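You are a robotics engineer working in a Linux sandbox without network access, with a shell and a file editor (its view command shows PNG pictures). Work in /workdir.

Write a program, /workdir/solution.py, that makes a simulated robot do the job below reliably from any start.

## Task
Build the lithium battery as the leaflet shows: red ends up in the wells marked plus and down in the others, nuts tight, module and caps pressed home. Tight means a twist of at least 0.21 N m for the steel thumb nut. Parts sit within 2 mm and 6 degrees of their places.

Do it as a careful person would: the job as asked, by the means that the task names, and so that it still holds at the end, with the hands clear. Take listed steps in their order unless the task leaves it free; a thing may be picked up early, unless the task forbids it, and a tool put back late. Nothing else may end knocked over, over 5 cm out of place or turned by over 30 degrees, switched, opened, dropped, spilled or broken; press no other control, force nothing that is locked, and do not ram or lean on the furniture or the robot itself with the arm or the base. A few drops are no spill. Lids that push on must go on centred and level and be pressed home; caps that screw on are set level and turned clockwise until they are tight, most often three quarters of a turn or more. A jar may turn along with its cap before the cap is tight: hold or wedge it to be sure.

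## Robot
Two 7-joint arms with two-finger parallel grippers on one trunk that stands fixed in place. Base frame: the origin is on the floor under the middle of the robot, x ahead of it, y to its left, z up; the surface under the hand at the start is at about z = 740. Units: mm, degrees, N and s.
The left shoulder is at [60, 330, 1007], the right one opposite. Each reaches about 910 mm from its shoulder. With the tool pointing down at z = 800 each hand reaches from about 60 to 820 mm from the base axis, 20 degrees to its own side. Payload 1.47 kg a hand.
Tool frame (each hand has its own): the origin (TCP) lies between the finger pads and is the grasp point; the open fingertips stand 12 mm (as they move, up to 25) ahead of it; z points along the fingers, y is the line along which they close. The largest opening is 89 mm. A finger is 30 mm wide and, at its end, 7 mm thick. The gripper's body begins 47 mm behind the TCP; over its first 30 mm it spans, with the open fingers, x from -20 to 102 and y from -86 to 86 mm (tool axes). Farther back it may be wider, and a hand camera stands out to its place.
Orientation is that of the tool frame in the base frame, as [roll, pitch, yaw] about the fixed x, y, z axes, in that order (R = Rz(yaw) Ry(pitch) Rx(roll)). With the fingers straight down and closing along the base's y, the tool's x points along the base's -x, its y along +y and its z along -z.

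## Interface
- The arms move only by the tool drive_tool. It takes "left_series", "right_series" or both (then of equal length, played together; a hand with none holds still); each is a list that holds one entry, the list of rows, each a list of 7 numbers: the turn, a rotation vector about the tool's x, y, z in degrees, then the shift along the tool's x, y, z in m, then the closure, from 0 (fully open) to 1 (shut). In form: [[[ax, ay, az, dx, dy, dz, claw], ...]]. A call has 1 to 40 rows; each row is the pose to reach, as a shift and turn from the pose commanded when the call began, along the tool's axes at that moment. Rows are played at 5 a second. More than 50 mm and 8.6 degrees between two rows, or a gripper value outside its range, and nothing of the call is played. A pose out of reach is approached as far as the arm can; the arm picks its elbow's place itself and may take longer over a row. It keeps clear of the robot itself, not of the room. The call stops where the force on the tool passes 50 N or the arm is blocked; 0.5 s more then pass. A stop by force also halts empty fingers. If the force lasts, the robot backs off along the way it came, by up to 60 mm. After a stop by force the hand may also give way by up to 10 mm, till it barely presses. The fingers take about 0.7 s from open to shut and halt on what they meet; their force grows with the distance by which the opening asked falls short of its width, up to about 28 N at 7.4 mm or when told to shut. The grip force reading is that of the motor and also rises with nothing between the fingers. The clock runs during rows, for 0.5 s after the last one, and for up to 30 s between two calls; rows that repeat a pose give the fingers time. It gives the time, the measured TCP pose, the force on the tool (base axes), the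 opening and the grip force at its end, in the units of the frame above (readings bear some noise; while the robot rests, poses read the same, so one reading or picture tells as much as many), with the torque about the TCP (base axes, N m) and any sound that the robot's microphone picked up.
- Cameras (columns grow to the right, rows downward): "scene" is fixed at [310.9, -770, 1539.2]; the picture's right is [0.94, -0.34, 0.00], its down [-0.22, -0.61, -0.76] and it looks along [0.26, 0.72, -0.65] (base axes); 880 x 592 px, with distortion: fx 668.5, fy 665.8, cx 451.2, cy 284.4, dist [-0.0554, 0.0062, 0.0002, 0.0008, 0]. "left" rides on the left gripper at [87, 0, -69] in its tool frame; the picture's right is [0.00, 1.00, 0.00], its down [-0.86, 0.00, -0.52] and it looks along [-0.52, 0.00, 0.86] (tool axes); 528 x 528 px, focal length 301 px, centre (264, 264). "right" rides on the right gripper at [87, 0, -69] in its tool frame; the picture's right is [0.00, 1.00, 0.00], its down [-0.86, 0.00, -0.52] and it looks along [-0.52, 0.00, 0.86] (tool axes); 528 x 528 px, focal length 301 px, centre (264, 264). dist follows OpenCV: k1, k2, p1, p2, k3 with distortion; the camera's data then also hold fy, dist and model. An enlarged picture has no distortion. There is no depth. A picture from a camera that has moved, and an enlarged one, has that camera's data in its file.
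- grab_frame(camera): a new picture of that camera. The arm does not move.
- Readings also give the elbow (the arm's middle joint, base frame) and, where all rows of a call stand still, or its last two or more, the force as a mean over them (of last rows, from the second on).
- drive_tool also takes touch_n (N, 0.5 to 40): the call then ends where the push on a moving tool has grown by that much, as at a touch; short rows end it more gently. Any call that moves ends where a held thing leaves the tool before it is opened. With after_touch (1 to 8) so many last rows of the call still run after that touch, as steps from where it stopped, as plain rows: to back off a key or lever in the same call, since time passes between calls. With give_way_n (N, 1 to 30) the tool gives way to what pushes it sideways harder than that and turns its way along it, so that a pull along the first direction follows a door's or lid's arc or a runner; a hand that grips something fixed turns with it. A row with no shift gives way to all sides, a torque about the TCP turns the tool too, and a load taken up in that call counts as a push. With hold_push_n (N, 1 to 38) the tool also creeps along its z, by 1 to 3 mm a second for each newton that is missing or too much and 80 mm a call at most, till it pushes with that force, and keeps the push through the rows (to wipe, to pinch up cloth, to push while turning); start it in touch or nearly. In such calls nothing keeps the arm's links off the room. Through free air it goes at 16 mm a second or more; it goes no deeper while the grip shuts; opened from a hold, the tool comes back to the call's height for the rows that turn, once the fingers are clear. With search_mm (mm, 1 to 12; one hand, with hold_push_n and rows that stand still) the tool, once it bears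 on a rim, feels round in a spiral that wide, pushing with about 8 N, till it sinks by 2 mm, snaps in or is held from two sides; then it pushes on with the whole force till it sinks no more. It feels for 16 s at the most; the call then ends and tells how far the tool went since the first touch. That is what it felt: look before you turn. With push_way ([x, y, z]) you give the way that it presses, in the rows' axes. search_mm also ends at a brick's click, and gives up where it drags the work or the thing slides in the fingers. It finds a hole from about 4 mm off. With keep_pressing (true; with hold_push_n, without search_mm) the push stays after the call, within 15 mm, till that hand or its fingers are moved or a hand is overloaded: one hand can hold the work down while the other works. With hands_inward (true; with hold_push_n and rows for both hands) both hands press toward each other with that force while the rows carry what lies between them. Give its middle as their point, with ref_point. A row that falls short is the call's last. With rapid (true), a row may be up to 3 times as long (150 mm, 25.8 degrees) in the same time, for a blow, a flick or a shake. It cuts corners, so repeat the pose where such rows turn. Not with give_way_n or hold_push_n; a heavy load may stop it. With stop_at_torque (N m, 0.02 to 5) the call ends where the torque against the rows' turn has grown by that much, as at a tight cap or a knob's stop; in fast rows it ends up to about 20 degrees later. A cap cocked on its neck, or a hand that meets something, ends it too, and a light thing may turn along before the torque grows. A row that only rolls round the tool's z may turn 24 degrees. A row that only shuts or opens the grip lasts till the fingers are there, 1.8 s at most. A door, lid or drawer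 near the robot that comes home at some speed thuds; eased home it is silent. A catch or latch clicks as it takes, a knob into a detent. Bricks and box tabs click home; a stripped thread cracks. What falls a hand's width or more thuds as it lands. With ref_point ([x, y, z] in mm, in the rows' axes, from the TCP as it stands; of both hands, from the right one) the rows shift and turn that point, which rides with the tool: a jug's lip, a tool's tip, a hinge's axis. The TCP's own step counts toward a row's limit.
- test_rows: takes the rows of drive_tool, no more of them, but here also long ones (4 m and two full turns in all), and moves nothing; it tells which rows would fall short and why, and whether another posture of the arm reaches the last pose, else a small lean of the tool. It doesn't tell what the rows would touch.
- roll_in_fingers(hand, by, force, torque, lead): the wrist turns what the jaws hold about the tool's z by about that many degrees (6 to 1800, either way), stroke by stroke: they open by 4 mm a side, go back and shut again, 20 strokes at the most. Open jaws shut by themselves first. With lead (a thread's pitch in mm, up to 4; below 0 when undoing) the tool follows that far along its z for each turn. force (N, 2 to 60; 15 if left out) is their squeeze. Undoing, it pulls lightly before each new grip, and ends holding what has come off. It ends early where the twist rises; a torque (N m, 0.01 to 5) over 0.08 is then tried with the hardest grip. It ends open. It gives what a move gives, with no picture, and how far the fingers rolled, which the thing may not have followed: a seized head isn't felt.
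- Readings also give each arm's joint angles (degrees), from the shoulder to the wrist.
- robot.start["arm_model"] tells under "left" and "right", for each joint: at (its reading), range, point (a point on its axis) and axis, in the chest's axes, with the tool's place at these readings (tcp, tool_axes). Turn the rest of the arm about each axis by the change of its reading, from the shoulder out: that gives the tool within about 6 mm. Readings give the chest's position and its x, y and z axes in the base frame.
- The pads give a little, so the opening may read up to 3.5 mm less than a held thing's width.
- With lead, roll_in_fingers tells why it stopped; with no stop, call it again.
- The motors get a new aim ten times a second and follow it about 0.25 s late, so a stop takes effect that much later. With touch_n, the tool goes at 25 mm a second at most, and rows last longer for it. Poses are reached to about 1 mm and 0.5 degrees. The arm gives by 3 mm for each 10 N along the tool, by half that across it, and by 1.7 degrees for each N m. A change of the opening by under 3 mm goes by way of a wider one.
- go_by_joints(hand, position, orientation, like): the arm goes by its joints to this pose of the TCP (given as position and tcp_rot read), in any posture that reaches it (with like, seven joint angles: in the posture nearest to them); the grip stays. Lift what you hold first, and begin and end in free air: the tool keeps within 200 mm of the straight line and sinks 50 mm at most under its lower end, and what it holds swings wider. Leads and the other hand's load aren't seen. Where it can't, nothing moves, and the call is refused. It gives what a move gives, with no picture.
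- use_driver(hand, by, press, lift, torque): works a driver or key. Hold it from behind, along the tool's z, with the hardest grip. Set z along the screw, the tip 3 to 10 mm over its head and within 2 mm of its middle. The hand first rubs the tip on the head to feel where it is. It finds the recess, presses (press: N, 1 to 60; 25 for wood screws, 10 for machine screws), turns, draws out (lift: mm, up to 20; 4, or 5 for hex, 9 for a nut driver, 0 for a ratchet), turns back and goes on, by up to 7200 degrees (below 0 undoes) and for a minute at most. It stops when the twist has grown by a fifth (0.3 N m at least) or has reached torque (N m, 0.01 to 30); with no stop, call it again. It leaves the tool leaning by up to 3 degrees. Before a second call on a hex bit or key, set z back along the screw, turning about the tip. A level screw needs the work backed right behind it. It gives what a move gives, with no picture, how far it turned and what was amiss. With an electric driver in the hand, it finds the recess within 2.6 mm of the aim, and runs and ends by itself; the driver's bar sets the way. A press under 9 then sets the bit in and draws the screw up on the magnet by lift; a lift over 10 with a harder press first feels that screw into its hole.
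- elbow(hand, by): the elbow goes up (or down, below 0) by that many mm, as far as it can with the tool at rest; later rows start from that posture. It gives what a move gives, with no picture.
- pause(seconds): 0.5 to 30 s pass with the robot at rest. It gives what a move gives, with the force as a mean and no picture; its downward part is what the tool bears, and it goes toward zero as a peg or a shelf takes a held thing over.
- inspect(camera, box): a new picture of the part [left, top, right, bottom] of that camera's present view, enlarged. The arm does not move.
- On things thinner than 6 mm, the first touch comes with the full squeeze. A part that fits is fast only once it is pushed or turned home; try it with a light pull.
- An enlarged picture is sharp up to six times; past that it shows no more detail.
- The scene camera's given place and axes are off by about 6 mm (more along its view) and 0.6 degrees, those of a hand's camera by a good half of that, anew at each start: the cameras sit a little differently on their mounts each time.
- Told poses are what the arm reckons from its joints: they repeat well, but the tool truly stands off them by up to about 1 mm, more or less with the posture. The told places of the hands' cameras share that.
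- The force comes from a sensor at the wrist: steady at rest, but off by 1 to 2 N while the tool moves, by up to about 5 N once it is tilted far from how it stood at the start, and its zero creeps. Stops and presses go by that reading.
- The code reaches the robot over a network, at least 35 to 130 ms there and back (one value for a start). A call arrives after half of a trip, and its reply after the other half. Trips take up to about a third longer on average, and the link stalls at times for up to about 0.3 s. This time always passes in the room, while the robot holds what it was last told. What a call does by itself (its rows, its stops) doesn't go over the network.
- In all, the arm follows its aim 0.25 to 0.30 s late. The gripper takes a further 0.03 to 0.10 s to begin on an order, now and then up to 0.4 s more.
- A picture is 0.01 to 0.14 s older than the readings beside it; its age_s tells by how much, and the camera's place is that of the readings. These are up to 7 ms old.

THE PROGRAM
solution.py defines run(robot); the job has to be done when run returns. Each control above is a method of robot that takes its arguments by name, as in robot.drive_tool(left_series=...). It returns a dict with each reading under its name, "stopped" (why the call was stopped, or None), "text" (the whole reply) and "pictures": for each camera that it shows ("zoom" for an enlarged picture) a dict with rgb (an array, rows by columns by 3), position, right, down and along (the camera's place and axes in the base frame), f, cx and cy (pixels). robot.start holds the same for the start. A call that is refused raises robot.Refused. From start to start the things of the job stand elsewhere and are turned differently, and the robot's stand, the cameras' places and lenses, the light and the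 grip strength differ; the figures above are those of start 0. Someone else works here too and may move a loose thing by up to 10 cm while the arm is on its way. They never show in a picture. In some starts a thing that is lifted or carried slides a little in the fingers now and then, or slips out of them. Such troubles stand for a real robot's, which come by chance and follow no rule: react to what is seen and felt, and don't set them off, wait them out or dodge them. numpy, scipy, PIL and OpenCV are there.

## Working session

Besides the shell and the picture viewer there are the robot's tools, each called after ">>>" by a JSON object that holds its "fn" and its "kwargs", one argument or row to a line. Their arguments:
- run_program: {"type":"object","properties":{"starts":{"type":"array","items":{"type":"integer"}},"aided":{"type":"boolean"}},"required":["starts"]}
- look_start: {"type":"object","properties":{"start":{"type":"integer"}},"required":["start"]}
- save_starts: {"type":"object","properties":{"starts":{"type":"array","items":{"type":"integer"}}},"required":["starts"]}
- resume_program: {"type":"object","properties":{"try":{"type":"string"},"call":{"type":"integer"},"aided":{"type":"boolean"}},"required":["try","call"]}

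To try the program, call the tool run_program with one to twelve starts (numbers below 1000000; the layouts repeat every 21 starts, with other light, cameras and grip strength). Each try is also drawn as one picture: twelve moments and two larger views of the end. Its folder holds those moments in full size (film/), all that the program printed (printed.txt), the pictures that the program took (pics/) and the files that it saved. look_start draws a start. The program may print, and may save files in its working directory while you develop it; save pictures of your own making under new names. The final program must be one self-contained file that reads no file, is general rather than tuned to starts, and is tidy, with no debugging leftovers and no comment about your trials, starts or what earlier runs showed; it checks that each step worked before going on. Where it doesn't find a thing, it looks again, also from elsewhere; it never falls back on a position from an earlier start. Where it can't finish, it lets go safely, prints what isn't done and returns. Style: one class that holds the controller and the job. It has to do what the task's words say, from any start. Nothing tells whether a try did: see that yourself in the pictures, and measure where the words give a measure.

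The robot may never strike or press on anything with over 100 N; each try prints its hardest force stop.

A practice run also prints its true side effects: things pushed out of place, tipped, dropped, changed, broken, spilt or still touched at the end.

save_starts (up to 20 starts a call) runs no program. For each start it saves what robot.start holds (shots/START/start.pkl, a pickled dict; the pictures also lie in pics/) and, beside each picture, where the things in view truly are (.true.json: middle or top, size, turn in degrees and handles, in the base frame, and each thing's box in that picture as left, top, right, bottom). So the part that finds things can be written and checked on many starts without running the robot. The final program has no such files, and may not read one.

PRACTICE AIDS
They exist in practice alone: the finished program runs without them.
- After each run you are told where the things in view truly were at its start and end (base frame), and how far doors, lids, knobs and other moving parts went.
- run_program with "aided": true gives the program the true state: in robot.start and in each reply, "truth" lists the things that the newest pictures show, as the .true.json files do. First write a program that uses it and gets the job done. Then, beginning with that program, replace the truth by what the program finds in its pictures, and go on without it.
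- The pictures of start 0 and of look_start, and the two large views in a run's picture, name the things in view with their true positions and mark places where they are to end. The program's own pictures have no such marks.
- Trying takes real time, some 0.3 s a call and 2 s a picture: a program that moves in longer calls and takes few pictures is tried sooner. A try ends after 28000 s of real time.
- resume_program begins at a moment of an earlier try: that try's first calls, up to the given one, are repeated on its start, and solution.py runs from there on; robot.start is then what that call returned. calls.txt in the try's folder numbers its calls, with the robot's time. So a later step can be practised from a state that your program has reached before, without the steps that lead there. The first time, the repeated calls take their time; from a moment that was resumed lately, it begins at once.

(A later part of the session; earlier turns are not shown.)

```bash
cd /workdir; cat src/e_look.py src/f_plan.py
```

```text
    def follow(self, thing, views, reach=4, doubt=RESTING, axes=np.eye(4), least=0.5):
        """Refits a thing where it was.  True if it is there, False if not, None if the views show too little of it."""
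        before = thing.pose
        self.fit([thing], views, reach, doubt, axes)
        if thing.seen < 16 or thing.quality < least:
            thing.pose = before
        return None if thing.seen < 16 else bool(thing.quality >= least)

    # ------------------------------------------------------------ looking around

    def look(self, centre=None, radius=None):
        """A view from the working hand's camera, enlarged to a ball around a point if one is given."""
        if not self.settled:
            self.call("pause", seconds=0.5)
        eye = self.eye[self.hand]
        middle, half = np.full(2, eye.half), eye.half
        if centre is not None:
            local = placed(inverse(self.tool() @ eye.pose @ self.mount[self.hand]), centre)
            half = int(np.clip(eye.f * radius / local[2], eye.half / 6, eye.half))
            middle = np.clip(middle + local[:2] * eye.f / local[2], half, 2 * eye.half - half).round()
        box = np.r_[middle - half, middle + half].astype(int).tolist()
        picture = self.call("inspect", camera=self.hand, box=box)["pictures"]["zoom"]
        return self.make_view(picture, self.hand, self.tool(), float(self.read("finger_gap")))

    def look_at(self, thing, margin=30):
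        return self.look(thing.pose[:3, 3], thing.shape.size + margin)

    def bearing(self, point):
        """The heading in which the arm stretches out toward a point."""
        return np.degrees(np.arctan2(*(point - self.arms[self.hand].points[1])[1::-1]))

    def aim(self, target, distance, heading, tilt, thing=None):
        """Points the camera at a target from a free and unhidden place, near to a wished heading and tilt.

        The heading counts from the way that the arm stretches out.
        """
        arm, eye, relief = self.arms[self.hand], self.eye[self.hand].pose, self.relief_without(thing)
        choices = lattice(np.arange(-120, 121, 15), np.arange(-15, 61, 7.5))
        tools = tool_at(target, self.bearing(target) + choices[:, 0], choices[:, 1]) @ shifted(-placed(eye, distance * Z))
        joints = postures(arm, tools)
        tools, choices, joints = (values[np.isfinite(joints[:, 0])] for values in (tools, choices, joints))
        sight = np.linspace(target, (tools @ eye)[:, :3, 3], 40)[3:]
        free = ((clearance(relief_of(self.things), tools, self.outside(), 20) > 25)
                & (self.room(self.hand, joints, relief) > 10) & (self.spacing(self.hand, joints) > 10))
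        if not free.any():
            raise Trouble(f"the {self.hand} camera cannot be aimed at {target.round()}")
        cost = length((choices - (heading, tilt)) / (30, 15)) + 4 * (under(relief, sight, 8) > sight[..., 2]).any(0)
        self.travel(tools[free][cost[free].argmin()])

    def use_nearer(self, point):
        if length((point - self.arms[self.hand].points[1])[:2]) > 560:
            self.use(min(HANDS, key=lambda hand: length(point - self.arms[hand].points[1])))

    def unfold(self):
        """Takes both arms out of their first postures, the left one away from the wall beside it."""
        self.hand = "right"
        self.go(postures(self.arms["right"], tool_at((450, -200, 1190), 0, 10)))
        self.hand = "left"
        self.go(self.read("joint angles") + (20, 0, 0, 0, 0, 0, 30))
        self.go(postures(self.arms["left"], tool_at((520, 200, 1100))))
        self.go(self.arms["left"].rest)

    def find_station(self):
        """Finds the holder and its lid, and calibrates the cameras on them."""
        self.hand, views = "right", []
        for place in ((450, -200, 1190), (560, -60, 1150), (400, 0, 1150), (600, -250, 1150)):
            if views:
                self.travel(tool_at(place, 0, 10))
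            views.append(self.look())
            self.things = []
            for holder in self.search(SHAPES["holder"], views, (590, -10), 200):
                self.things = [holder]
                self.things += self.search(SHAPES["lid"], views, placed(holder.pose, -160 * X)[:2], 170)
            if len(self.things) == 2:
                break
        else:
            raise Trouble("the holder and its lid were not found")
        self.holder, lid = self.things
        self.walls = self.holder.pose[:2, 3] + (355, 575)
        for hand in HANDS[::-1]:
            self.use(hand)
            views = []
            for thing, heading, tilt in ((lid, 90, 7), (lid, 0, 0), (self.holder, 0, 38), (lid, -90, 7)):
                self.aim(thing.pose[:3, 3] + 20 * Z, 330, heading, tilt, thing)
                views.append(self.look_at(thing, 60))
            for reach in (10, 4):
                for thing in self.things:
                    thing.pose = levelled(thing.pose, TRAY_TOP)
                self.fit(self.things, views, reach, RESTING, hand=hand)
            self.align_readings(views)

    def align_readings(self, views):
        """Splits the offset between told camera and told tool into the camera's place and a bias of the readings."""
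        slopes = np.vstack([np.c_[view.tool[:3, :3], X, Y] for view in views])
        offsets = np.concatenate([(view.told - view.tool)[:3, 3] for view in views])
        self.eye[self.hand].pose[:3, 3], self.bias[self.hand][:2] = np.split(np.linalg.lstsq(slopes, offsets)[0], [3])

    def survey(self):
        """Looks over the whole table, from other places each time, and brings the list of things up to date."""
        self.surveys += 1
        views, middle = [], self.holder.pose[:3, 3] - 55 * X
        for tray in self.of_kind("tray"):
            middle = tray.pose[:3, 3] + 20 * X
        for hand in (self.hand, OTHER[self.hand]):
            self.use(hand)
            centre = middle + np.sign(self.arms[hand].points[1, 1]) * 225 * Y
            for heading, tilt in ((55, 12), (-55, 12)) if self.surveys % 2 else ((0, 0), (self.surveys % 4 * 100 - 100, 30)):
                self.aim(centre + 90 * Z, 450, heading, tilt)
                views += [self.look()] + [self.look(centre + offset, 140) for offset in lattice((-120, 120), (-120, 120), [0])]
        for thing in list(self.things):
            if thing is not self.holder and self.follow(thing, views) is False:
                self.forget(thing)
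        self.find_holder(views)
        for kind, count in self.to_come.items():
            offset, radius = {"tray": (-20, 130), "leaflet": (240, (90, 350))}.get(kind, (0, (270, 500)))
            if len(self.of_kind(kind)) < count:
                self.things += self.search(SHAPES[kind], views, (middle + offset * X)[:2], radius, count - len(self.of_kind(kind)))

    def find_parts(self):
        """Surveys the table till all parts are known, three times at most."""
        for _ in range(3):
            self.survey()
            if all(len(self.of_kind(kind)) == count for kind, count in self.to_come.items()):
                return
        if not self.of_kind("tray"):
            raise Trouble("the tray was not found")

    def find_holder(self, views):
        """Follows the holder with all that is built on it, and looks around for it if it has been moved."""
        self.holder.pose = levelled(self.holder.pose, TRAY_TOP)
        there = self.follow(self.holder, views)
        if there is False:
            self.forget(self.holder)
            found = self.search(self.holder.shape, views, self.holder.pose[:2, 3], 130)
            self.things.append(self.holder)
            if not found:
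                raise Trouble("the holder is not where it was")
            self.holder.pose = found[0].pose
        return there is not None

    def examine(self, thing):
        """Finds out from close by how a small part lies."""
        place, views = thing.pose[:3, 3], []
        self.use_nearer(place)
        self.forget(thing)
        for wishes, least in ((((50, 0), (-50, 0)), 0.78), (((-110, 7), (0, 45), (110, 7)), 0.52)):
            for heading, tilt in wishes:
                self.aim(place, 250, heading, tilt)
                views.append(self.look(place, thing.shape.size + 45))
            self.fit([thing], views, 4, LOOSE)
            rivals = self.search(thing.shape, views, place[:2], 20) + self.search(refined(thing.shape), views, place[:2], 20)
            for rival in sorted(rivals, key=lambda rival: rival.quality)[-1:]:
                if rival.quality > thing.quality - 0.12:
                    thing.pose, thing.quality, thing.seen = rival.pose, rival.quality, rival.seen
            if thing.quality > least and self.possible(thing):
                thing.examined = True
                return self.things.append(thing)
        self.mistaken.append(place)
        raise Trouble(f"the {thing.kind} is not where it was")

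    # ------------------------------------------------------------ planning

    def room(self, hand, joints, relief):
        """By how much each posture keeps the arm off the things, the walls and the hooks on the left wall."""
        points = bones(self.arms[hand], joints)
        above = points[:, 2:7, 2] - under(relief, points[:, 2:7], 45) - 50
        ahead, aside = np.moveaxis(self.walls - points[..., :2], -1, 0)
        return np.c_[above, ahead, aside - np.interp(ahead, (945, 1000), (0, 95))].min(1)

    def spacing(self, hand, joints):
        """By how much each posture keeps the arm off the resting one."""
        apart = length(bones(self.arms[hand], joints)[:, :, None] - self.arms[OTHER[hand]].resting)
        return (apart - np.r_[GIRTHS, [65] * 5] - GIRTHS[:, None] - 30).min((1, 2))

    def effort(self, hand, tools, points, relief, lift):
        """What it costs to come straight down to each tool pose, to take a part and to put one down; inf if it can't."""
        arm, keep = self.arms[hand], np.arange(len(tools))
        for passes in (lambda poses: clearance(relief, poses, points.tips, 2) > -3.5,
                       lambda poses: np.isfinite(postures(arm, poses) + postures(arm, raised(poses, lift)))[:, 0],
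                       lambda poses: clearance(relief, poses, points.back, 10) > 5,
                       lambda poses: clearance(relief, poses, points.front, 5) > 3,
                       lambda poses: self.room(hand, postures(arm, poses), relief) > 0,
                       lambda poses: self.room(hand, postures(arm, raised(poses, lift)), relief) > -10,
                       lambda poses: self.spacing(hand, postures(arm, raised(poses, lift))) > -10):
            keep = keep[passes(tools[keep])] if len(keep) else keep
        costs, tools = np.full((2, len(tools)), np.inf), tools[keep]
        joints = postures(arm, tools).T
        near, around = (clearance(relief, tools, points.fingers, margin) for margin in (2, 6))
        lean = angle_between(tools[:, :3, 2], -Z) / 55
        cost = (lean + lean ** 3 + 3 * abs(tools[:, 2, 1]) + (joints[0] / 65) ** 4 + (36 / joints[3]) ** 4
                + (joints[4] / 110) ** 2 + (15 / joints[5]) ** 2 + (joints[6] / 130) ** 4
                + 0.7 * (around < np.minimum(near - 3, 1.5)) + 0.25 * np.clip(3.5 - near, 0, 9)
                + 1.5 * (clearance(relief, tools, points.front, 10) < 7)
                + np.maximum(1 - self.spacing(hand, joints.T) / 40, 0))
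        for failed in self.failures:
            cost += 4 * (length((tools - failed)[:, :3, 3]) < 25) * (length((tools - failed)[:, :3, :3]).max(1) < 0.4)
        costs[:, keep] = np.where(near > [[1.5], [-3.5]], cost, np.inf)
        return costs

    @staticmethod
    def twins(kind, pose):
        """The poses that look the same as this one; a round part that lies gets some with a level y axis."""
        if SHAPES[kind].rotary and abs(pose[2, 2]) < 0.97:
            pose = pose @ turned(Z, np.degrees(np.arctan2(pose[2, 1], pose[2, 0])))
        return pose @ TWINS[kind]

    @staticmethod
    def lift(kind, pose):
        """How far a part is raised from a pose before it is carried off."""
        return max(CRUISE - placed(pose, SHAPES[kind].hull)[:, 2].min(), 50)

    def efforts(self, kind, pose, relief, wanted=True, limits=(69, 999), askew=0.62):
        """The costs of holding a part in a pose, by purpose (take, put), twin, hand and grip."""
        self.stay_in_touch()
        twins, tables = self.twins(kind, pose), []
        sizes = np.cumsum([len(way.grips) for way in PINCHES[kind]])
        for way, chosen in zip(PINCHES[kind], np.split(np.broadcast_to(wanted, (2, sizes[-1])), sizes[:-1], 1)):
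            upward = np.moveaxis(twins[:, 2, :3] @ way.grips[:, :3, :3], 0, 1)
            sound = ((-upward[..., 2] > np.cos(np.radians(limits[0]))) & (abs(upward[..., 1]) < askew)
                     & (abs(inverse(way.grips)[:, 0, 3]) < limits[1]))
            tables.append(np.full((2, len(twins), 2, len(way.grips)), np.inf))
            for side, hand in enumerate(HANDS):
                twin, grip = np.nonzero(sound & chosen[side])
                if len(grip):
                    tables[-1][:, twin, side, grip] = way.costs[grip] / 2 + self.effort(
                        hand, twins[twin] @ way.grips[grip], way.points, relief, self.lift(kind, pose))
        return np.concatenate(tables, -1)

    def parks(self, kind, relief, near):
        """Poses in which a part can be set down on free, even ground."""
        model, poses = SHAPES[kind], []
        spots = placed(self.of_kind("tray")[0].pose, lattice(np.arange(-145, 200, 15), np.arange(-450, 451, 15), [0]))
        spots[:, 2] = self.floor(spots)
        ring = turned(Z, np.arange(0, 360, 45))[:, :3, 0]
        spots = spots[(self.floor(spots[:, None] + 22 * ring) == spots[:, 2:]).all(1)
                      & (under(relief, spots, 22) < spots[:, 2] + 1)]
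        merit = sum(under(relief, spots, margin) < spots[:, 2] + 13 for margin in (30, 45, 60, 80, 100))
        merit = merit - length(spots[:, :2] - near[:2]) / 150
        for _ in range(20):
            spot = spots[merit.argmax()]
            merit[length(spots - spot) < 75] = -np.inf
            for turn in PARK_TURNS[kind]:
                pose = shifted(spot - spun(turn, model.hull)[:, 2].min() * Z) @ turn
                points = placed(pose, model.hull)
                if (under(relief, points, 6) < spot[2] + 1).all() and (self.floor(points) == spot[2]).all():
                    poses.append(pose)
        return poses

    def plan(self, things, goal, handicaps=(0,), ahead=()):
        """The first move of the cheapest way that brings one of the things to the goal, with stops if need be.

        `ahead` lists what will have been built by then; given that, the move is always one to a stop.
        """
        kind = things[0].kind
        relief = relief_of([*ahead, *(t for t in self.things if t.kind != kind or length((t.pose - goal)[:2, 3]) > 20)])
        reliefs = [self.relief_without(thing) for thing in things]
        finish = self.efforts(kind, goal, relief, limits=LEAN_LIMITS[kind])[0].min(0)
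        starts = np.array([self.efforts(kind, thing.pose, around)[0].min(0) + handicap
                           for thing, around, handicap in zip(things, reliefs, handicaps)])
        starts[:, HANDS.index(OTHER[self.hand])] += 0.7
        stops, puts, parks, middle = [goal], np.array([finish]), None, (things[np.argmin(handicaps)].pose + goal)[:3, 3] / 2
        for depth, wanted in enumerate((None, np.isfinite(finish) | np.isfinite(starts).any(0), True)):
            if depth:
                parks = parks or self.parks(kind, relief, middle)
                tables = np.array([self.efforts(kind, park, relief, wanted, askew=0.2 if SHAPES[kind].rotary else 0.62).min(1) for park in parks])
                takes, sets = np.moveaxis(tables.reshape(-1, 2, *finish.shape), 1, 0)
                sets = sets + length(np.reshape(parks, (-1, 1, 1, 4, 4))[..., :3, 3] - middle) / 400
                stops, puts = [goal] + parks, np.r_[finish[None], sets + np.inf]
                for _ in range(depth ** 2):
                    puts[1:] = sets + (takes + puts.min(0)).min((1, 2), keepdims=True) + REGRIP_COST
            if ahead:
                puts[0] = np.inf
            totals = starts + puts.min(0)
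            if totals.min() < min(handicaps) + 9 + 12 * depth:
                break
        if not np.isfinite(totals.min()):
            raise Trouble(f"no way was found to bring the {kind} to its place")
        which, side, grip = np.unravel_index(totals.argmin(), totals.shape)
        stop, only = puts[:, side, grip].argmin(), np.zeros(finish.shape, bool)
        only[side, grip] = True
        ends = [self.twins(kind, pose)[self.efforts(kind, pose, reliefs[which], only)[purpose, :, side, grip].argmin()]
                for purpose, pose in enumerate((things[which].pose, stops[stop]))]
        way, grip = [(way, pose) for way in PINCHES[kind] for pose in way.grips][grip]
        return Record(thing=things[which], hand=HANDS[side], way=way, grip=grip, start=ends[0], end=ends[1],
                      final=stop == 0, cost=totals.min())

    def relief_without(self, thing):
        return relief_of([other for other in self.things if other is not thing])
```

```bash
cd /workdir; cat src/g_job.py; cat dev/trace.py
```

```text
    # ------------------------------------------------------------ handling

    @staticmethod
    def backed_off(tool, distance):
        """The tool pose raised by a distance along the planes of its pads."""
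        upward = Z - tool[2, 1] * tool[:3, 1]
        return shifted(distance * upward / upward[2]) @ tool

    def come_down(self, tool, overshoot=0, target=None):
        """Comes down to a tool pose, by touch where anything is near; returns how far short of it the hand ends."""
        points, load = self.outside(), self.load and self.load.thing
        guard = np.clip(10 - clearance(self.relief_without(load), tool[None], points, 10)[0], 15, 110)
        self.move(raised(self.backed_off(tool, min(guard, 30)), max(guard - 30, 0)))
        if target and self.follow(target, [self.look_at(target)], least=0.25) is False:
            raise Trouble(f"the {target.kind} is not where it was")
        return self.feel(self.backed_off(tool, min(guard, 30)), self.backed_off(tool, -overshoot)) - overshoot

    def draw_back(self):
        """Raises the hand and its load to the height at which it travels."""
        tool = self.tool()
        height = max(CRUISE - placed(tool, self.outside())[:, 2].min(), 45)
        self.move(self.backed_off(tool, 30), raised(self.backed_off(tool, 30), height - 30))

    def take(self, move):
        """Grips a part as planned, after a last look at it, and lifts it."""
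        thing = move.thing
        self.use(move.hand)
        self.open_to(move.way.opening)
        thing.pose = move.start
        self.travel(raised(thing.pose @ move.grip, self.lift(thing.kind, thing.pose)))
        views = [self.look(), self.look_at(thing)]
        for other in list(self.things):
            near = other.kind in PINCHES and length((other.pose - thing.pose)[:3, 3]) < 170 + other.shape.size
            if near and self.follow(other, views, least=0.45 if other is thing else 0.25) is False:
                raise Trouble(f"the {other.kind} is not where it was")
        tool = thing.pose @ move.grip
        self.failures.append(tool)
        if self.come_down(tool, target=thing) > 2.5:
            raise Trouble(f"the fingers met something on their way to the {thing.kind}")
        self.open_to(0)
        if not max(move.way.width - 4.5, 0.8) < self.read("finger_gap") < move.way.width + 2.5:
            raise Trouble(f"the fingers did not close on the {thing.kind}")
        slack = (inverse(self.tool()) @ tool)[:3, 3] * (1, 0, 1)
        self.load = Record(thing=thing, way=move.way, pose=shifted(slack) @ inverse(move.grip), origin=thing.pose)
        self.draw_back()
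        self.failures.pop()

    def check_load(self, views):
        """Sees how the part sits in the fingers; a thin sheet cannot leave their plane."""
        thing, tool = self.load.thing, self.tool()
        freedom = IN_PLANE if thing.kind == "divider" else 1
        if self.follow(thing, views, 3, np.multiply(GRIPPED, freedom), tool, 0.7) is False:
            self.follow(thing, views, 10, np.multiply(SLID, freedom), tool, max(thing.quality + 0.1, 0.45))
        self.load.pose = inverse(tool) @ thing.pose

    def release(self):
        """Lets go of the load and draws back; returns the part."""
        thing, opening, self.load = self.load.thing, self.load.way.opening, None
        thing.examined = False
        self.open_to(opening)
        self.draw_back()
        return thing

    def put_down(self, pose):
        self.travel(raised(pose @ inverse(self.load.pose), self.lift(self.load.thing.kind, pose)))
        self.check_load([self.look_at(self.load.thing)])
        self.come_down(pose @ inverse(self.load.pose), 2)
        self.release()

    def attempt(self, *steps):
        """Does each of the steps as far as it goes."""
        for step in steps:
            try:
                step()
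            except Trouble as trouble:
                print(f"Trouble: {trouble}")

    def recover(self, trouble):
        """Puts back whatever is held, clears the hand and looks everything over again."""
        print(f"Trouble: {trouble}")
        self.attempt(self.get_clear, self.get_clear, self.let_go, self.survey)

    def get_clear(self):
        if self.opening[self.hand] == 0 and not self.load:
            self.open_to(min(self.read("finger_gap") + 12, WIDEST))
        if placed(self.tool(), self.outside())[:, 2].min() < CRUISE - 5:
            self.draw_back()
        if self.load:
            self.put_down(self.load.origin)

    def choose(self, kind, goal):
        """The next move that brings a part of this kind toward the goal.  What may lie anyhow is examined first."""
        things = self.of_kind(kind)
        if not things:
            raise Trouble(f"no {kind} is in sight")
        for thing in things:
            if not thing.examined and (kind in SMALL_PARTS or kind == "cell" and abs(thing.pose[2, 2]) < 0.95):
                self.examine(thing)
        return self.plan(things, goal, [self.handicap(thing, goal) for thing in things])

    def handicap(self, thing, goal):
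        """Cells that stand the right way up go first, and of those the ones that the growing battery would hem in."""
        if thing.kind != "cell":
            return 0
        wrong = thing.pose[2, 2] > -0.9 if goal[2, 2] < 0 else thing.pose[2, 2] < -0.9
        apart = abs(placed(inverse(self.holder.pose), thing.pose[:3, 3])[:2]) > (170, 200)
        return 20 * wrong + 3 * apart.any() - 40 * (length((thing.pose - goal)[:2, 3]) < 20)

    def make_room(self):
        """Moves small parts away from beside the holder while the hand can still get at them."""
        lid = dict(SEATS)["lid"]
        built = Record(pose=self.holder.pose, shape=joined(SHAPES["holder"], SHAPES["lid"], lid))
        relief = relief_of([built, *self.of_kind("tray"), *self.of_kind("leaflet")])
        for thing in [thing for thing in self.things if thing.kind in SMALL_PARTS]:
            if length((thing.pose - built.pose)[:3, 3]) > 260 or self.efforts(thing.kind, thing.pose, relief)[0].min() < 4:
                continue
            if not thing.examined:
                self.examine(thing)
            try:
                move = self.plan([thing], built.pose @ dict(SEATS)[thing.kind], ahead=[built])
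            except Trouble:
                continue
            self.take(move)
            self.put_down(move.end)

    # ------------------------------------------------------------ the job

    def line_up(self, seat):
        """Looks at the holder and at the load, and returns the tool pose that seats the one on the other."""
        views = [self.look(), self.look_at(self.load.thing)]
        self.check_load(views)
        self.find_holder(views)
        return self.holder.pose @ seat @ inverse(self.load.pose)

    def carry(self, seat):
        """Carries the load over its seat, wherever the holder stands by then."""
        kind, self.offered = self.load.thing.kind, True
        tool = self.holder.pose @ seat @ inverse(self.load.pose)
        for _ in range(3):
            self.travel(raised(tool, self.lift(kind, self.holder.pose @ seat)))
            expected, tool = tool, self.line_up(seat)
            if length((tool - expected)[:3, 3]) < 12:
                return tool
        raise Trouble("the holder does not stay in its place")

    def lower_onto(self, seat, above, within, step=4.5):
        """Lowers the load by touch till it is within a height of its seat, trying a little aside if it is not."""
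        tool = self.carry(seat)
        for nudge in NUDGES:
            self.move(raised(tool, above))
            tool = shifted(nudge) @ self.line_up(seat)
            end = raised(tool, -2)
            if (self.feel(raised(tool, above - 2), end, step=step) < within + 2
                    or self.feel(end, force=8, step=1.5) < within + 2):
                return
        raise Trouble(f"the {self.load.thing.kind} does not go into its place")

    def sits(self, thing, seat):
        """Whether a part is seen in its place, from where the hand is or else from two more sides."""
        for wish in (None, (0, 0), (0, 55)):
            thing.pose = self.holder.pose @ seat
            if wish:
                self.aim(thing.pose[:3, 3], 280, *wish)
            views = [self.look(), self.look_at(thing)]
            self.find_holder(views)
            thing.pose = goal = self.holder.pose @ seat
            there = self.follow(thing, views, 4, (3, 3, 0.3, 2, 2, 2), least=0.33 if thing.kind == "divider" else 0.5)
            if there and length((thing.pose - goal)[:3, 3]) < 2.5 and angle_between(thing.pose[:3, 2], goal[:3, 2]) < 5:
                return True
        self.follow(thing, views, 12, LOOSE)
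        return False

    def confirm(self, thing, seat):
        if not self.sits(thing, seat):
            raise Trouble(f"the {thing.kind} does not sit in its place")
        self.attach(thing, seat)

    def attach(self, thing, seat):
        """Makes a part in its place a piece of the holder."""
        self.forget(thing)
        self.to_come[thing.kind] -= 1
        self.offered = False
        self.holder.shape = joined(self.holder.shape, thing.shape, seat)

    def fit_cell(self, seat):
        self.lower_onto(seat, 32, 4)
        self.confirm(self.release(), seat)

    def fit_divider(self, seat):
        """Sets one corner into its slot first, and slides it against the slot's end so that the other corner clears."""
        tool = self.carry(seat)
        for nudge in NUDGES[:4]:
            self.move(raised(tool, 50))
            tool, free = shifted(nudge) @ self.line_up(seat), self.read("ft_force")
            across, along = self.holder.pose[:3, :2].T
            along = along * np.sign(along @ tool[:3, 2] + 1e-3)
            dipped = about(tool, 3 * np.cross(Z, along), self.holder.pose[:3, 3] + 100 * along + 9 * Z)
            if self.feel(*[shifted(height * Z - 3 * along) @ dipped for height in (42, 24)]) > 3:
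                continue
            centred = shifted(0.45 * ((self.read("ft_force") - free) @ across) * across)
            dipped, tool = centred @ dipped, centred @ tool
            self.move(shifted(24 * Z + along) @ dipped, shifted(21 * Z + 0.5 * along) @ tool, step=2, dwell=2)
            if self.feel(raised(tool, -1), force=7) < 9:
                return self.confirm(self.release(), seat)
        raise Trouble("the divider does not go into its slots")

    def fit_lid(self, seat):
        self.lower_onto(seat, 26, 2.5)
        self.confirm(self.release(), seat)

    def fit_module(self, seat):
        self.lower_onto(seat, 20, 12, step=2)
        self.snap_home(seat, 22, search_mm=3)

    def fit_cap(self, seat):
        self.lower_onto(seat, 25, 4, step=3)
        self.snap_home(seat, 15)

    def snap_home(self, seat, force, **options):
        """Presses the load till it snaps; if no snap is heard, the fingertips press it once more."""
        if not self.snaps:
            self.press(force, **options)
        thing = self.release()
        if not self.snaps:
            self.follow(thing, [self.look_at(thing)], 6, LOOSE)
            if length((thing.pose - self.holder.pose @ seat)[:2, 3]) > 3:
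                raise Trouble(f"the {thing.kind} has missed its place")
            self.press_top(thing, seat)
        self.confirm(thing, seat)

    def press_top(self, thing, seat):
        """Presses a part home with the shut fingertips."""
        top = (self.holder.pose @ seat)[:3, 3] + thing.shape.hull[:, 2].max() * Z
        self.use_nearer(top)
        tools = tool_at(top, self.bearing(top), np.array([0, 8, 16, 24])) @ shifted(-fingertip(0) * Z)
        tool = tools[np.isfinite(postures(self.arms[self.hand], raised(tools, 60))[:, 0]).argmax()]
        tool = raised(tool, 15 * abs(tool[2, 0]))
        self.open_to(0)
        self.travel(raised(tool, 40))
        self.move(raised(tool, 14))
        self.feel(raised(tool, -2), step=2)
        self.press(30)
        short = self.tool()[2, 3] - tool[2, 3]
        self.draw_back()
        self.open_to(50)
        if not self.snaps and short > 1.5:
            raise Trouble(f"the {thing.kind} does not snap home")

    def take_over(self, kind, seat):
        """Accepts a part that has got into its place in spite of trouble; returns whether there is one."""
        goal, self.offered = self.holder.pose @ seat, False
        near = [thing for thing in self.of_kind(kind) if length((thing.pose - goal)[:3, 3]) < 15]
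        thing = near[0] if near else Record(kind=kind, shape=SHAPES[kind])
        if kind == "nut" or not self.sits(thing, seat):
            return False
        if kind in SMALL_PARTS:
            self.press_top(thing, seat)
        self.attach(thing, seat)
        return True

    def bring(self, kind, seat):
        """Brings one part into its place, by way of stops if need be."""
        if self.offered and self.take_over(kind, seat):
            return None
        for _ in range(8):
            goal = raised(self.holder.pose @ seat, 6 * (kind == "divider"))
            move = self.choose(kind, goal)
            self.take(move)
            if move.final:
                self.snaps = 0
                return getattr(self, "fit_" + kind.split()[-1])(seat @ inverse(goal) @ move.end)
            self.put_down(move.end)
        raise Trouble(f"the {kind} was set down too often")

    # ------------------------------------------------------------ nuts

    def round_nut(self, centre):
        """The tool pose round a nut, wound back for a clockwise stroke."""
        return tool_at(centre + 22.8 * Z, self.bearing(centre) + STROKE / 2)

    def roll(self, angle, gap, pace=23.9, **options):
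        """Sets the fingers, and then rolls the tool about its z; clockwise it follows the thread."""
        angles = np.linspace(0, angle, int(abs(angle) / pace) + 2)
        return self.drive(np.outer(angles, [0, 0, 1, 0, 0, PITCH / 360 * (angle > 0)]), gap, **options)

    def stroke(self, angle, gap=23, **options):
        """Turns the nut between the fingers, opens them and winds back; returns whether the turn was stopped."""
        start = self.aimed[self.hand]
        stopped = self.roll(angle, gap, **options)["stopped"]
        self.roll(60 - (turn_of(inverse(start) @ self.aimed[self.hand])[2] + 60) % 360, NUT_OPENING)
        return stopped

    def fit_nut(self, seat):
        """Sets a nut on its stud and turns it till the thread holds it against a light pull."""
        goal = self.holder.pose @ seat
        winding = turn_of(self.round_nut(goal[:3, 3]) @ self.load.pose @ inverse(goal))[2]
        self.lower_onto(raised(seat, THREAD_LENGTH) @ turned(Z, winding), 14, 5, step=2)
        self.press(5, search_mm=3)
        load, self.load = self.load, None
        self.stroke(STROKE, 0, pace=8, hold_push_n=2, ref_point=load.pose[:3, 3].tolist())
        tool = self.round_nut(load.thing.pose[:3, 3])
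        for _ in range(3):
            self.move(tool)
            self.stroke(STROKE, hold_push_n=2)
            self.move(tool)
            self.open_to(0)
            if self.move(raised(tool, 3), step=0.5, dwell=2, touch_n=3)["stopped"]:
                self.open_to(NUT_OPENING)
                self.draw_back()
                return self.attach(load.thing, seat)
            self.feel(raised(tool, -1), step=1)
            self.open_to(NUT_OPENING)
        self.open_to(0)
        self.load, load.pose = load, inverse(tool) @ shifted(load.thing.pose[:3, 3])
        raise Trouble("the nut does not take the thread")

    def gauge_nut(self, seat):
        """Looks at a nut on its stud from two sides; returns its middle and how far it is above the lid."""
        for _ in range(3):
            centre, views = (self.holder.pose @ seat)[:3, 3], []
            if np.isnan(postures(self.arms[self.hand], raised(self.round_nut(centre), 50))[0]):
                self.use(OTHER[self.hand])
            self.open_to(NUT_OPENING)
            for turn in (180, 0):
                self.travel(raised(self.round_nut(centre), 50) @ turned(Z, turn))
                views += [self.look(), self.look(centre, 50)]
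            self.find_holder(views)
            lid, nut = (Record(kind=kind, shape=SHAPES[kind], pose=self.holder.pose @ pose)
                        for kind, pose in (("lid", dict(SEATS)["lid"]), ("nut", raised(seat, 3))))
            if (length(nut.pose[:3, 3] - centre) < 15 and self.follow(lid, views, 3, (1, 1, 1, 1, 0.3, 1))
                    and self.follow(nut, views, 6, (1, 1, 6, 1, 1, 0.1))):
                return nut.pose[:3, 3], (inverse(lid.pose) @ nut.pose)[2, 3] + LID_SEAT - seat[2, 3]
        raise Trouble("the nut cannot be seen on its stud")

    def run_down(self, seat):
        """Turns a nut till it is just above the lid: one nut alone would lever the lid's other end up."""
        for _ in range(5):
            centre, gap = self.gauge_nut(seat)
            if gap < 1.3:
                return
            self.come_down(self.round_nut(centre))
            angle = (gap - 0.75) / PITCH * 360
            for share in np.diff(np.r_[0:angle:STROKE, angle]):
                self.stroke(share)
            self.draw_back()
        raise Trouble("the nut does not run down")

    def twist(self):
        """The greatest steady twist that the nut stands while the pads creep over one of its teeth."""
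        start, loose, twists = self.aimed[self.hand], self.read("moment")[2], [0]
        while len(twists) < 13 and max(twists) < FIRM - 0.04:
            self.drive([[0, 0, 0, 0, 0, 0]] + [[0, 0, 3, 0, 0, 0]] * 3, 0)
            twists.append(self.read("moment")[2] - loose)
        self.open_to(NUT_OPENING)
        self.move(start)
        return max(twists)

    def tighten(self, seat):
        """Turns a nut till it bears, then as firmly as the fingers can, and feels that it is tight."""
        self.come_down(self.round_nut(self.gauge_nut(seat)[0]))
        for _ in range(5):
            if self.stroke(STROKE, 0, pace=8, stop_at_torque=BEARING):
                break
        for _ in range(3):
            self.stroke(STROKE, 0, pace=8, stop_at_torque=FIRM)
            if self.twist() > TIGHT:
                return self.draw_back()
        raise Trouble("the nut does not get tight")

    # ------------------------------------------------------------ the whole

    def persist(self, step, *arguments):
        for _ in range(5):
            try:
                return step(*arguments)
            except Trouble as trouble:
                self.recover(trouble)
        raise Trouble("a step failed again and again")

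    def steps(self):
        """The job in the leaflet's order: what each step achieves, its method and its arguments."""
        first, second = (seat for kind, seat in SEATS if kind == "nut")
        steps = []
        for kind, seat in SEATS:
            steps += [("", self.make_room)] * (kind == "cell")
            steps += [(f"{kind} in its place", self.bring, kind, seat)]
            steps += [("nut run down", self.run_down, seat)] * (kind == "nut")
            steps += [("nut tight", self.tighten, each) for each in (second, first, second) if seat is second]
        return steps

    def let_go(self):
        """Sets down what is still held, right below the hand."""
        if self.load:
            tool = self.tool()
            self.feel(raised(tool, TABLE - placed(tool, self.outside())[:, 2].min()), step=9)
            self.release()

    def build(self):
        steps = self.steps()
        self.attempt(self.unfold)
        try:
            self.find_station()
            self.persist(self.find_parts)
            for name, *step in steps[len(self.done):]:
                self.persist(*step)
                self.done.append(name)
        except Trouble as trouble:
            left = Counter(name for name, *_ in steps[len(self.done):] if name)
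            print(f"Stopped, as {trouble}.  Not done:", ", ".join(f"{name} ({count} x)" for name, count in left.items()))
        self.attempt(self.get_clear, self.let_go, self.rest)


def run(robot):
    BatteryBuilder(robot).build()


# ======================= DEV TRACE (not part of the final program) =======================
import pickle as _pk, time as _tm, traceback as _tb, base64 as _b64, zlib as _zl, sys as _sys
np.set_printoptions(suppress=True, precision=2, linewidth=200)
_LOG = open('trace.txt', 'w', buffering=1)
_STATE = None
def _log(*a): print(*a, file=_LOG)
def _rig(F): return f"{F[:3,3].round(1)} {turn_of(F).round(1)}"
def _txt(r): return ' | '.join(l for l in r['text'].split('\n') if l.strip() and not l.startswith(('left_', 'right_', 'chest', 'time_s', 'truth', 'left joints', 'right joints', 'stopped', 'zoom', 'picture', 'head pan')))[:260]
def _pack(b):
    d = {k: v for k, v in vars(b).items() if k not in ('robot', 'readings', 'shapes', '_fits')}
    names = {id(v): k for k, v in SHAPES.items()}
    class P(_pk.Pickler):
        def persistent_id(s, o):
            if id(o) in names: return names[id(o)]
            for k, ways in PINCHES.items() if isinstance(o, Record) else ():
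                for i, w in enumerate(ways):
                    if w is o: return (k, i)
    import io; f = io.BytesIO(); P(f).dump(d); return _zl.compress(f.getvalue())
def _unpack(data):
    import io
    class U(_pk.Unpickler):
        def persistent_load(s, k): return SHAPES[k] if isinstance(k, str) else PINCHES[k[0]][k[1]]
    return U(io.BytesIO(_zl.decompress(data))).load()
_Plain = BatteryBuilder
class BatteryBuilder(_Plain):
    def __init__(self, robot):
        self._fits = open('fits.pkl', 'wb')
        if _STATE:
            vars(self).update(_unpack(_b64.b64decode(_STATE))); self.robot, self.readings = robot, dict(robot.start)
            self.holder.shape.kind = 'holder'; self._resumed = True; self._np = 0; self.called = time.monotonic(); self.offered = getattr(self, 'offered', False); self.mistaken = getattr(self, 'mistaken', [])
            for t in self.things: t.examined = getattr(t, 'examined', False)
        else:
            self._n = 0; self._np = 0; self._resumed = False; super().__init__(robot)
    def call(self, control, aim=None, may_stop=False, **a):
        self._n += 1
        try: r = super().call(control, aim, may_stop, **a)
        except Trouble as t:
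            _log(f"  #{self._n} {control} TROUBLE {t} :: {_txt(self.readings)}"); raise
        if control == 'inspect':
            self._np += 1; self._pic = r['pictures']['zoom']
        elif control != 'pause' or _txt(r):
            o = {k: v for k, v in a.items() if not k.endswith('series') and k not in ('hand', 'position', 'orientation', 'like', 'push_way', 'ref_point')}
            n = len(a.get(self.hand + '_series', [[]])[0])
            _log(f"  #{self._n} t{r['time_s']:.0f} {self.hand[0]} {control[:5]}{n or ''} {self.tool()[:3,3].round(1)} g{self.read('finger_gap'):.1f} F{self.read('ft_force')} Mz{self.read('moment')[2]:.2f} {o or ''} {'STOP ' + str(r['stopped'])[:50] if r['stopped'] else ''} {_txt(r)}")
        return r
    def look(self, *a):
        v = super().look(*a); v.n = self._n
        cv2.imwrite(f'v{self._n}.jpg', self._pic['rgb'][:, :, ::-1], [cv2.IMWRITE_JPEG_QUALITY, 96])
        _pk.dump(('view', self._n, {k: x for k, x in self._pic.items() if k != 'rgb'}, self.hand, self.tool(), float(self.read('finger_gap'))), self._fits)
        self._fits.flush(); return v
    def follow(self, thing, views, *a, **k):
        before = thing.pose; r = super().follow(thing, views, *a, **k)
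        _pk.dump(('follow', [v.n for v in views], thing.kind, before, thing.pose, dict(self.mount)), self._fits)
        if r is False or thing.kind == 'holder' or (self.load and thing is self.load.thing) or length((thing.pose - before)[:3, 3]) > 3 or thing is getattr(self, '_target', None) or not any(t is thing for t in self.things):
            _log(f"    follow {thing.kind} {r} q{thing.quality:.2f} n{thing.seen} d{(thing.pose - before)[:3, 3].round(1)} r{turn_of(thing.pose @ inverse(before)).round(1)} at {thing.pose[:3,3].round(1)} v{[v.n for v in views][:3]}")
        return r
    def search(self, model, views, *a):
        kind = model.kind + '+' * (model.step < 3.5); t0 = _tm.process_time(); r = super().search(model, views, *a)
        _log(f"    search {kind} v{[v.n for v in views][:3]} {_tm.process_time() - t0:.1f}s:", '; '.join(f"{_rig(t.pose)} q{t.quality:.2f} n{t.seen}" for t in r)); return r
    def plan(self, things, *a, **k):
        t0 = _tm.process_time(); m = super().plan(things, *a, **k); A, B = m.start @ m.grip, m.end @ m.grip; self._target = m.thing
        _log(f"PLAN {things[0].kind} {m.hand} final={m.final} cost{m.cost:.1f} {m.start[:3,3].round()}->{m.end[:3,3].round()} lean {angle_between(A[:3,2],-Z):.0f}/{angle_between(B[:3,2],-Z):.0f} w{m.way.width} grip{inverse(m.grip)[:3,3].round(1)} {_tm.process_time() - t0:.1f}s"); return m
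    def save(self, what):
        open(f'state{self._n}.pkl', 'wb').write(_pack(self)); _log(f"== {what} call {self._n} t{self.readings['time_s']:.0f} done {len(self.done)}")
    def persist(self, step, *a):
        if step.__name__ not in ('make_room', 'find_parts'): self.save(f"{step.__name__} {a[0] if a and isinstance(a[0], str) else ''}")
        return super().persist(step, *a)
    def gauge_nut(self, seat):
        r = super().gauge_nut(seat); _log(f"GAUGE {r[0]} gap {r[1]:.2f}"); return r
    def recover(self, trouble):
        _log(f"!! RECOVER {trouble}"); self.save('recover'); return super().recover(trouble)
    def find_station(self):
        if not self._resumed: super().find_station(); _log('mounts', *[_rig(m) for m in self.mount.values()], 'holder', _rig(self.holder.pose), 'bias', self.bias, [e.pose[:3, 3] for e in self.eye.values()])
    def unfold(self):
        if not self._resumed: super().unfold()
    def find_parts(self):
        if not self._resumed: super().find_parts()
    def examine(self, thing):
        super().examine(thing); _log(f"EXAMINED {thing.kind} {thing.pose[:3,3].round(1)} t{angle_between(thing.pose[:3,2], Z):.0f} q{thing.quality:.2f}")
    def twist(self):
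        r = super().twist(); _log(f"TWIST {r:.2f}"); return r
    def survey(self):
        super().survey(); _log('survey', {k: len(self.of_kind(k)) - n for k, n in self.to_come.items() if len(self.of_kind(k)) != n})
    def build(self):
        try: super().build()
        except BaseException: _tb.print_exc(file=_LOG); print('CRASH', _tb.format_exc()[-300:])
        self.save('end')
```

```bash
cd /workdir; for s in 133 141 143 146 144 126 134; do echo "--- $s"; grep -E "TWIST|!! |snap|CRASH" runs/025_start$s/trace.txt | cut -c1-60,150-260 | awk '{printf "%s ; ", $0} END {print ""}' | sed 's/  */ /g' | cut -c1-900; tail -2 runs/025_start$s/trace.txt | cut -c1-150; done; echo; tail -15 runs/025_start139/trace.txt | cut -c1-220; cat runs/025_start139/printed.txt | tail -5; ls runs/025_start139 | head -30
```

```text
--- 133
!! RECOVER the left hand cannot reach [655. -75. 961.] ; TWIST 0.31 ; TWIST 0.29 ; TWIST 0.31 ; #810 t1574 r drive9 [686. -88.3 889.8] g0.0 F[-0.5 0.6 ; #844 t1621 r drive6 [653.9 9.5 868. ] g19.9 F[-7.3 -3.5 ; #877 t1669 r drive6 [ 653.4 -185.8 866.4] g19.9 F[-8.2 -4 ; 
  #884 t1678 r go_by [ 500.  -346.3 1240.3] g30.1 F[0.3 1.2 0.3] Mz-0.03   
== end call 884 t1678 done 36
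--- 141
TWIST 0.29 ; TWIST 0.32 ; TWIST 0.31 ; #824 t1694 r drive6 [683.2 10.4 871.3] g68.0 F[ 0.2 -0.1 sank and bears a the right tool went since the first touch: [-0.3, -0.3, -8.1] | heard: snap ; #857 t1740 r drive6 [655.5 108.6 868.3] g19.3 F[-4.8 -5.1 ; #890 t1789 r drive6 [654.4 -87.7 865.8] g19.3 F[-8.9 -2.8 ; 
  #897 t1799 r go_by [ 500.6 -345.2 1239.1] g29.5 F[ 0.6  0.2 -0.2] Mz0.03   
== end call 897 t1799 done 36
--- 143
TWIST 0.29 ; TWIST 0.33 ; TWIST 0.35 ; #850 t1720 r drive6 [683.3 -40.2 871.7] g68.0 F[-0.4 -0.2 sank and bears a the right tool went since the first touch: [-0.3, -0.2, -7.8] | heard: snap ; #883 t1766 r drive6 [650.5 58.1 867.9] g19.9 F[-8. -4.8 ; #917 t1816 r drive6 [ 653.9 -138. 865.9] g19.1 F[-8.9 -2 ; 
  #925 t1827 r go_by [ 500.4 -345.8 1239. ] g29.6 F[-1.1 -0.3  0.9] Mz0.01   
== end call 925 t1827 done 36
--- 146
TWIST 0.28 ; TWIST 0.28 ; TWIST 0.34 ; #679 t1363 l drive6 [636.1 51.1 880. ] g30.1 F[-1.1 -0.2 nk and bears ag the left tool went since the first touch: [-0.4, -0.6, -7.6] | heard: snap ; #713 t1410 r drive6 [600.6 157. 867. ] g19.5 F[-6.5 -5.4 ; #745 t1454 r drive6 [602.2 -37.8 864.2] g19.8 F[-7. -4.7 ; 
  #752 t1463 r go_by [ 500.6 -345.9 1239.4] g30.1 F[ 0.1  1.2 -0.1] Mz0.00   
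== end call 752 t1463 done 36
--- 144
TWIST 0.28 ; TWIST 0.29 ; TWIST 0.34 ; #791 t1709 r drive6 [584.1 11.2 875.5] g30.0 F[-1.1 0.7 sank and bears a the right tool went since the first touch: [0.0, -0.1, -7.8] | heard: snap ; #824 t1755 r drive6 [551.6 108.8 863.3] g19.5 F[-6. -3.9 ; #858 t1803 r drive6 [558.4 -87.6 863.3] g20.0 F[-7.1 -2.7 ; 
  #865 t1812 r go_by [ 500.3 -345.4 1239.4] g30.0 F[-0.7  1.1  1.1] Mz-0.02   
== end call 865 t1812 done 36
--- 126
!! RECOVER the cell is not where it was ; TWIST 0.23 ; TWIST 0.27 ; TWIST 0.25 ; TWIST 0.31 ; #957 t2077 l drive6 [585.6 -38.5 874.6] g68.0 F[-0.2 -0.4 ank and bears ag the left tool went since the first touch: [-0.2, 0.1, -8.0] | heard: snap ; #991 t2126 r drive6 [553.8 57.8 867.3] g20.1 F[-6.4 -6.6 ; #1071 t2301 r drive6 [ 552.8 -138.3 864.2] g19.8 F[-4.8 - ; 
  #1078 t2309 r go_by [ 500.8 -345.5 1238.9] g29.6 F[ 1.2 -1.3  0.7] Mz0.03   
== end call 1078 t2309 done 36
--- 134
!! RECOVER the cell slipped out of the fingers ; TWIST 0.27 ; TWIST 0.33 ; TWIST 0.33 ; #798 t1569 r drive6 [483.3 -39.1 871.6] g68.0 F[1.4 0. 0. and bears a the right tool went since the first touch: [-0.5, 0.0, -7.2] | heard: snap ; !! RECOVER the black cap does not go into its place ; #983 t1872 r drive6 [453.3 59.5 863.6] g19.6 F[-4.6 -5.9 ; #1015 t1913 r drive6 [ 454.4 -137.3 865.9] g19.6 F[-5.8 - ; 
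  #1022 t1921 r go_by [ 500.3 -346.4 1240.5] g29.5 F[ 1.2 -0.4  0.1] Mz0.02   
== end call 1022 t1921 done 36

  #39 t54 l go_by [ 651.2  179.6 1184.3] g88.8 F[ 0.7 -0.5 -0.3] Mz-0.02   
  #46 t58 l go_by [ 499.8  346.8 1239.9] g88.8 F[ 0.2 -0.6  0. ] Mz0.00   
  #47 t60 r go_by [ 662.  -163.8 1183.7] g88.8 F[0.1 0.3 0.3] Mz0.01   
  #54 t64 r go_by [ 679.8 -246.8 1184.1] g88.8 F[ 0.3  0.2 -0.1] Mz0.00   
    follow holder True q0.90 n3697 d[0.3 0.5 0.2] r[-0.  -0.  -0.4] at [684.9  11.1 751.2] v[34, 35, 36]
    search tray v[34, 35, 36] 3.8s: [610.3  10.1 739.9] [-0.1  0.   0.1] q0.81 n2386
    search leaflet v[34, 35, 36] 1.6s: [887.8  47.4 741. ] [ 0.4 30.  -1.6] q0.73 n185
    search divider v[34, 35, 36] 6.8s: [ 619.6 -188.4  784. ] [ -0.    0.  -89.9] q0.92 n405
    search cell v[34, 35, 36] 14.3s: [797.  204.7 775. ] [ 0.   0.  -3.6] q0.87 n458; [712.6 273.5 785.8] [ 16.8 179.2  -0. ] q0.88 n441; [796.4  22.6 775. ] [ 0.  -0.  10.7] q0.82 n526; [580.3 335.1 785.8] [ -16.8 -179.
    search module v[34, 35, 36] 10.6s: [ 695.6 -219.3  766.7] [-25.5 -29.7 -78.5] q0.97 n329
    search red cap v[34, 35, 36] 2.4s: [ 592.8 -371.7  749.7] [-65.3  71.8  65.2] q1.00 n192
    search black cap v[34, 35, 36] 6.2s: [ 808.4 -197.2  750. ] [ 0.   0.  -6.5] q1.00 n169
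    search nut v[34, 35, 36] 11.2s: [ 627.5 -265.5  762. ] [ 0.  0. -0.] q0.91 n265; [ 448.7 -315.8  762. ] [ -0.    0.  -15.7] q0.90 n240
survey {}
== bring cell call 73 t135 done 1
calls.txt
film
film.png
fits.pkl
pics
printed.txt
solution.py
state73.pkl
trace.txt
v12.jpg
v15.jpg
v18.jpg
v22.jpg
v25.jpg
v28.jpg
v31.jpg
v34.jpg
v35.jpg
v36.jpg
v37.jpg
v38.jpg
v41.jpg
v42.jpg
v43.jpg
v44.jpg
v45.jpg
v49.jpg
v50.jpg
v51.jpg
v52.jpg
```

```bash
cd /workdir; tail -8 runs/025_start139/calls.txt | cut -c1-200; cat runs/025_start139/printed.txt | head -30 | cut -c1-300; for r in 021_start5 021_start13; do ls -d runs/$r; tail -3 runs/$r/trace.txt | cut -c1-200; tail -3 runs/$r/calls.txt | cut -c1-200; done; cat dev/rv.py
```

```text
67 111.1 s pause
68 115.1 s pause
69 119.3 s pause
70 123.3 s pause
71 127.4 s pause
72 131.3 s pause
73 135.3 s pause
74 140.3 s pause
runs/021_start5
    search nut v[34, 35, 36] 22.7s: [ 464.8 -295.6  762. ] [ -0.    0.  -15.7] q0.94 n288; [ 556.3 -417.7  753.5] [ 68.8  69.6 -68.8] q0.81 n345
survey {}
== bring cell call 60 t70 done 1
58 70.0 s inspect
59 70.1 s inspect
60 70.2 s inspect
runs/021_start13
    search nut v[34, 35, 36] 34.6s: [ 627.2 -266.1  762. ] [-0.   0.  15.7] q0.91 n256; [ 448.1 -315.9  762. ] [-0.   0.  10.5] q0.87 n233
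survey {}
== bring cell call 60 t65 done 1
58 65.4 s inspect
59 65.5 s inspect
60 65.5 s inspect
"""replay views of a traced run"""
import sys,os; sys.path.insert(0,'/workdir/dev')
os.environ.setdefault('OMP_NUM_THREADS','1'); os.environ.setdefault('OPENBLAS_NUM_THREADS','1')
from off import *
import io,zlib
def unpack(data):
    class U(pickle.Unpickler):
        def persistent_load(s,k): return SHAPES[k] if isinstance(k,str) else PINCHES[k[0]][k[1]]
    return U(io.BytesIO(zlib.decompress(data))).load()
class Run:
    def __init__(s,name):
        s.dir=(glob.glob(f'/workdir/runs/{name}')+glob.glob('/workdir/runs/%s_start%s'%tuple((name.split('_')+[0])[:2]))+glob.glob(f'/workdir/runs/{name}*'))[0]; s.views={}; s.follows=[]; f=open(s.dir+'/fits.pkl','rb')
        while True:
            try: r=pickle.load(f)
            except Exception: break
            if r[0]=='view': s.views[r[1]]=r[2:]
            else: s.follows.append(r[1:])
        s.states=sorted(int(p.split('state')[-1][:-4]) for p in glob.glob(s.dir+'/state*.pkl'))
    def at(s,n):
        k=max([k for k in s.states if k<=n],default=s.states[0]); b=BatteryBuilder.__new__(BatteryBuilder)
        vars(b).update(unpack(open(f'{s.dir}/state{k}.pkl','rb').read())); b.shapes=dict(SHAPES,holder=b.holder.shape); b.holder.shape.kind='holder'; b.called=np.inf; b.mistaken=getattr(b,'mistaken',[]); b.surveys=getattr(b,'surveys',1); return b
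    def rgb(s,n): return cv2.imread(f'{s.dir}/v{n}.jpg')
    def view(s,b,n):
        pic,hand,tool,gap=s.views[n]; v=b.make_view(dict(pic,rgb=s.rgb(n)[:,:,::-1]),hand,tool,gap); v.n=n; v.tool=tool; return v
    def fits(s,n,kind=None): return [f for f in s.follows if n in f[0] and kind in (None,f[1])]
    def overlay(s,n):
        b=s.at(n); last={}
        for f in s.fits(n): last[(f[1],*(f[2][:2,3]//12))]=f; b.mount=f[4]
        b.things=[Record(kind=f[1],shape=b.shapes[f[1]],pose=f[3]) for f in last.values()]
        im=show(b,s.view(b,n),b.things); cv2.putText(im,str(n),(4,20),0,.7,(255,255,255),2); return im
def sheet(ims,cols,size=None,name='a'):
    ims=[cv2.resize(i,(size,size),interpolation=cv2.INTER_AREA) if size else i for i in ims]; cv2.imwrite(f'/workdir/view/{name}.png',mont(ims,cols))
if __name__=='__main__':
    r=Run(sys.argv[1]); ns=[int(a) for a in sys.argv[2:] if a.isdigit()]
    sheet([r.rgb(n) if 'raw' in sys.argv else r.overlay(n) for n in ns],min(3,len(ns)),420 if len(ns)>2 else None)
```

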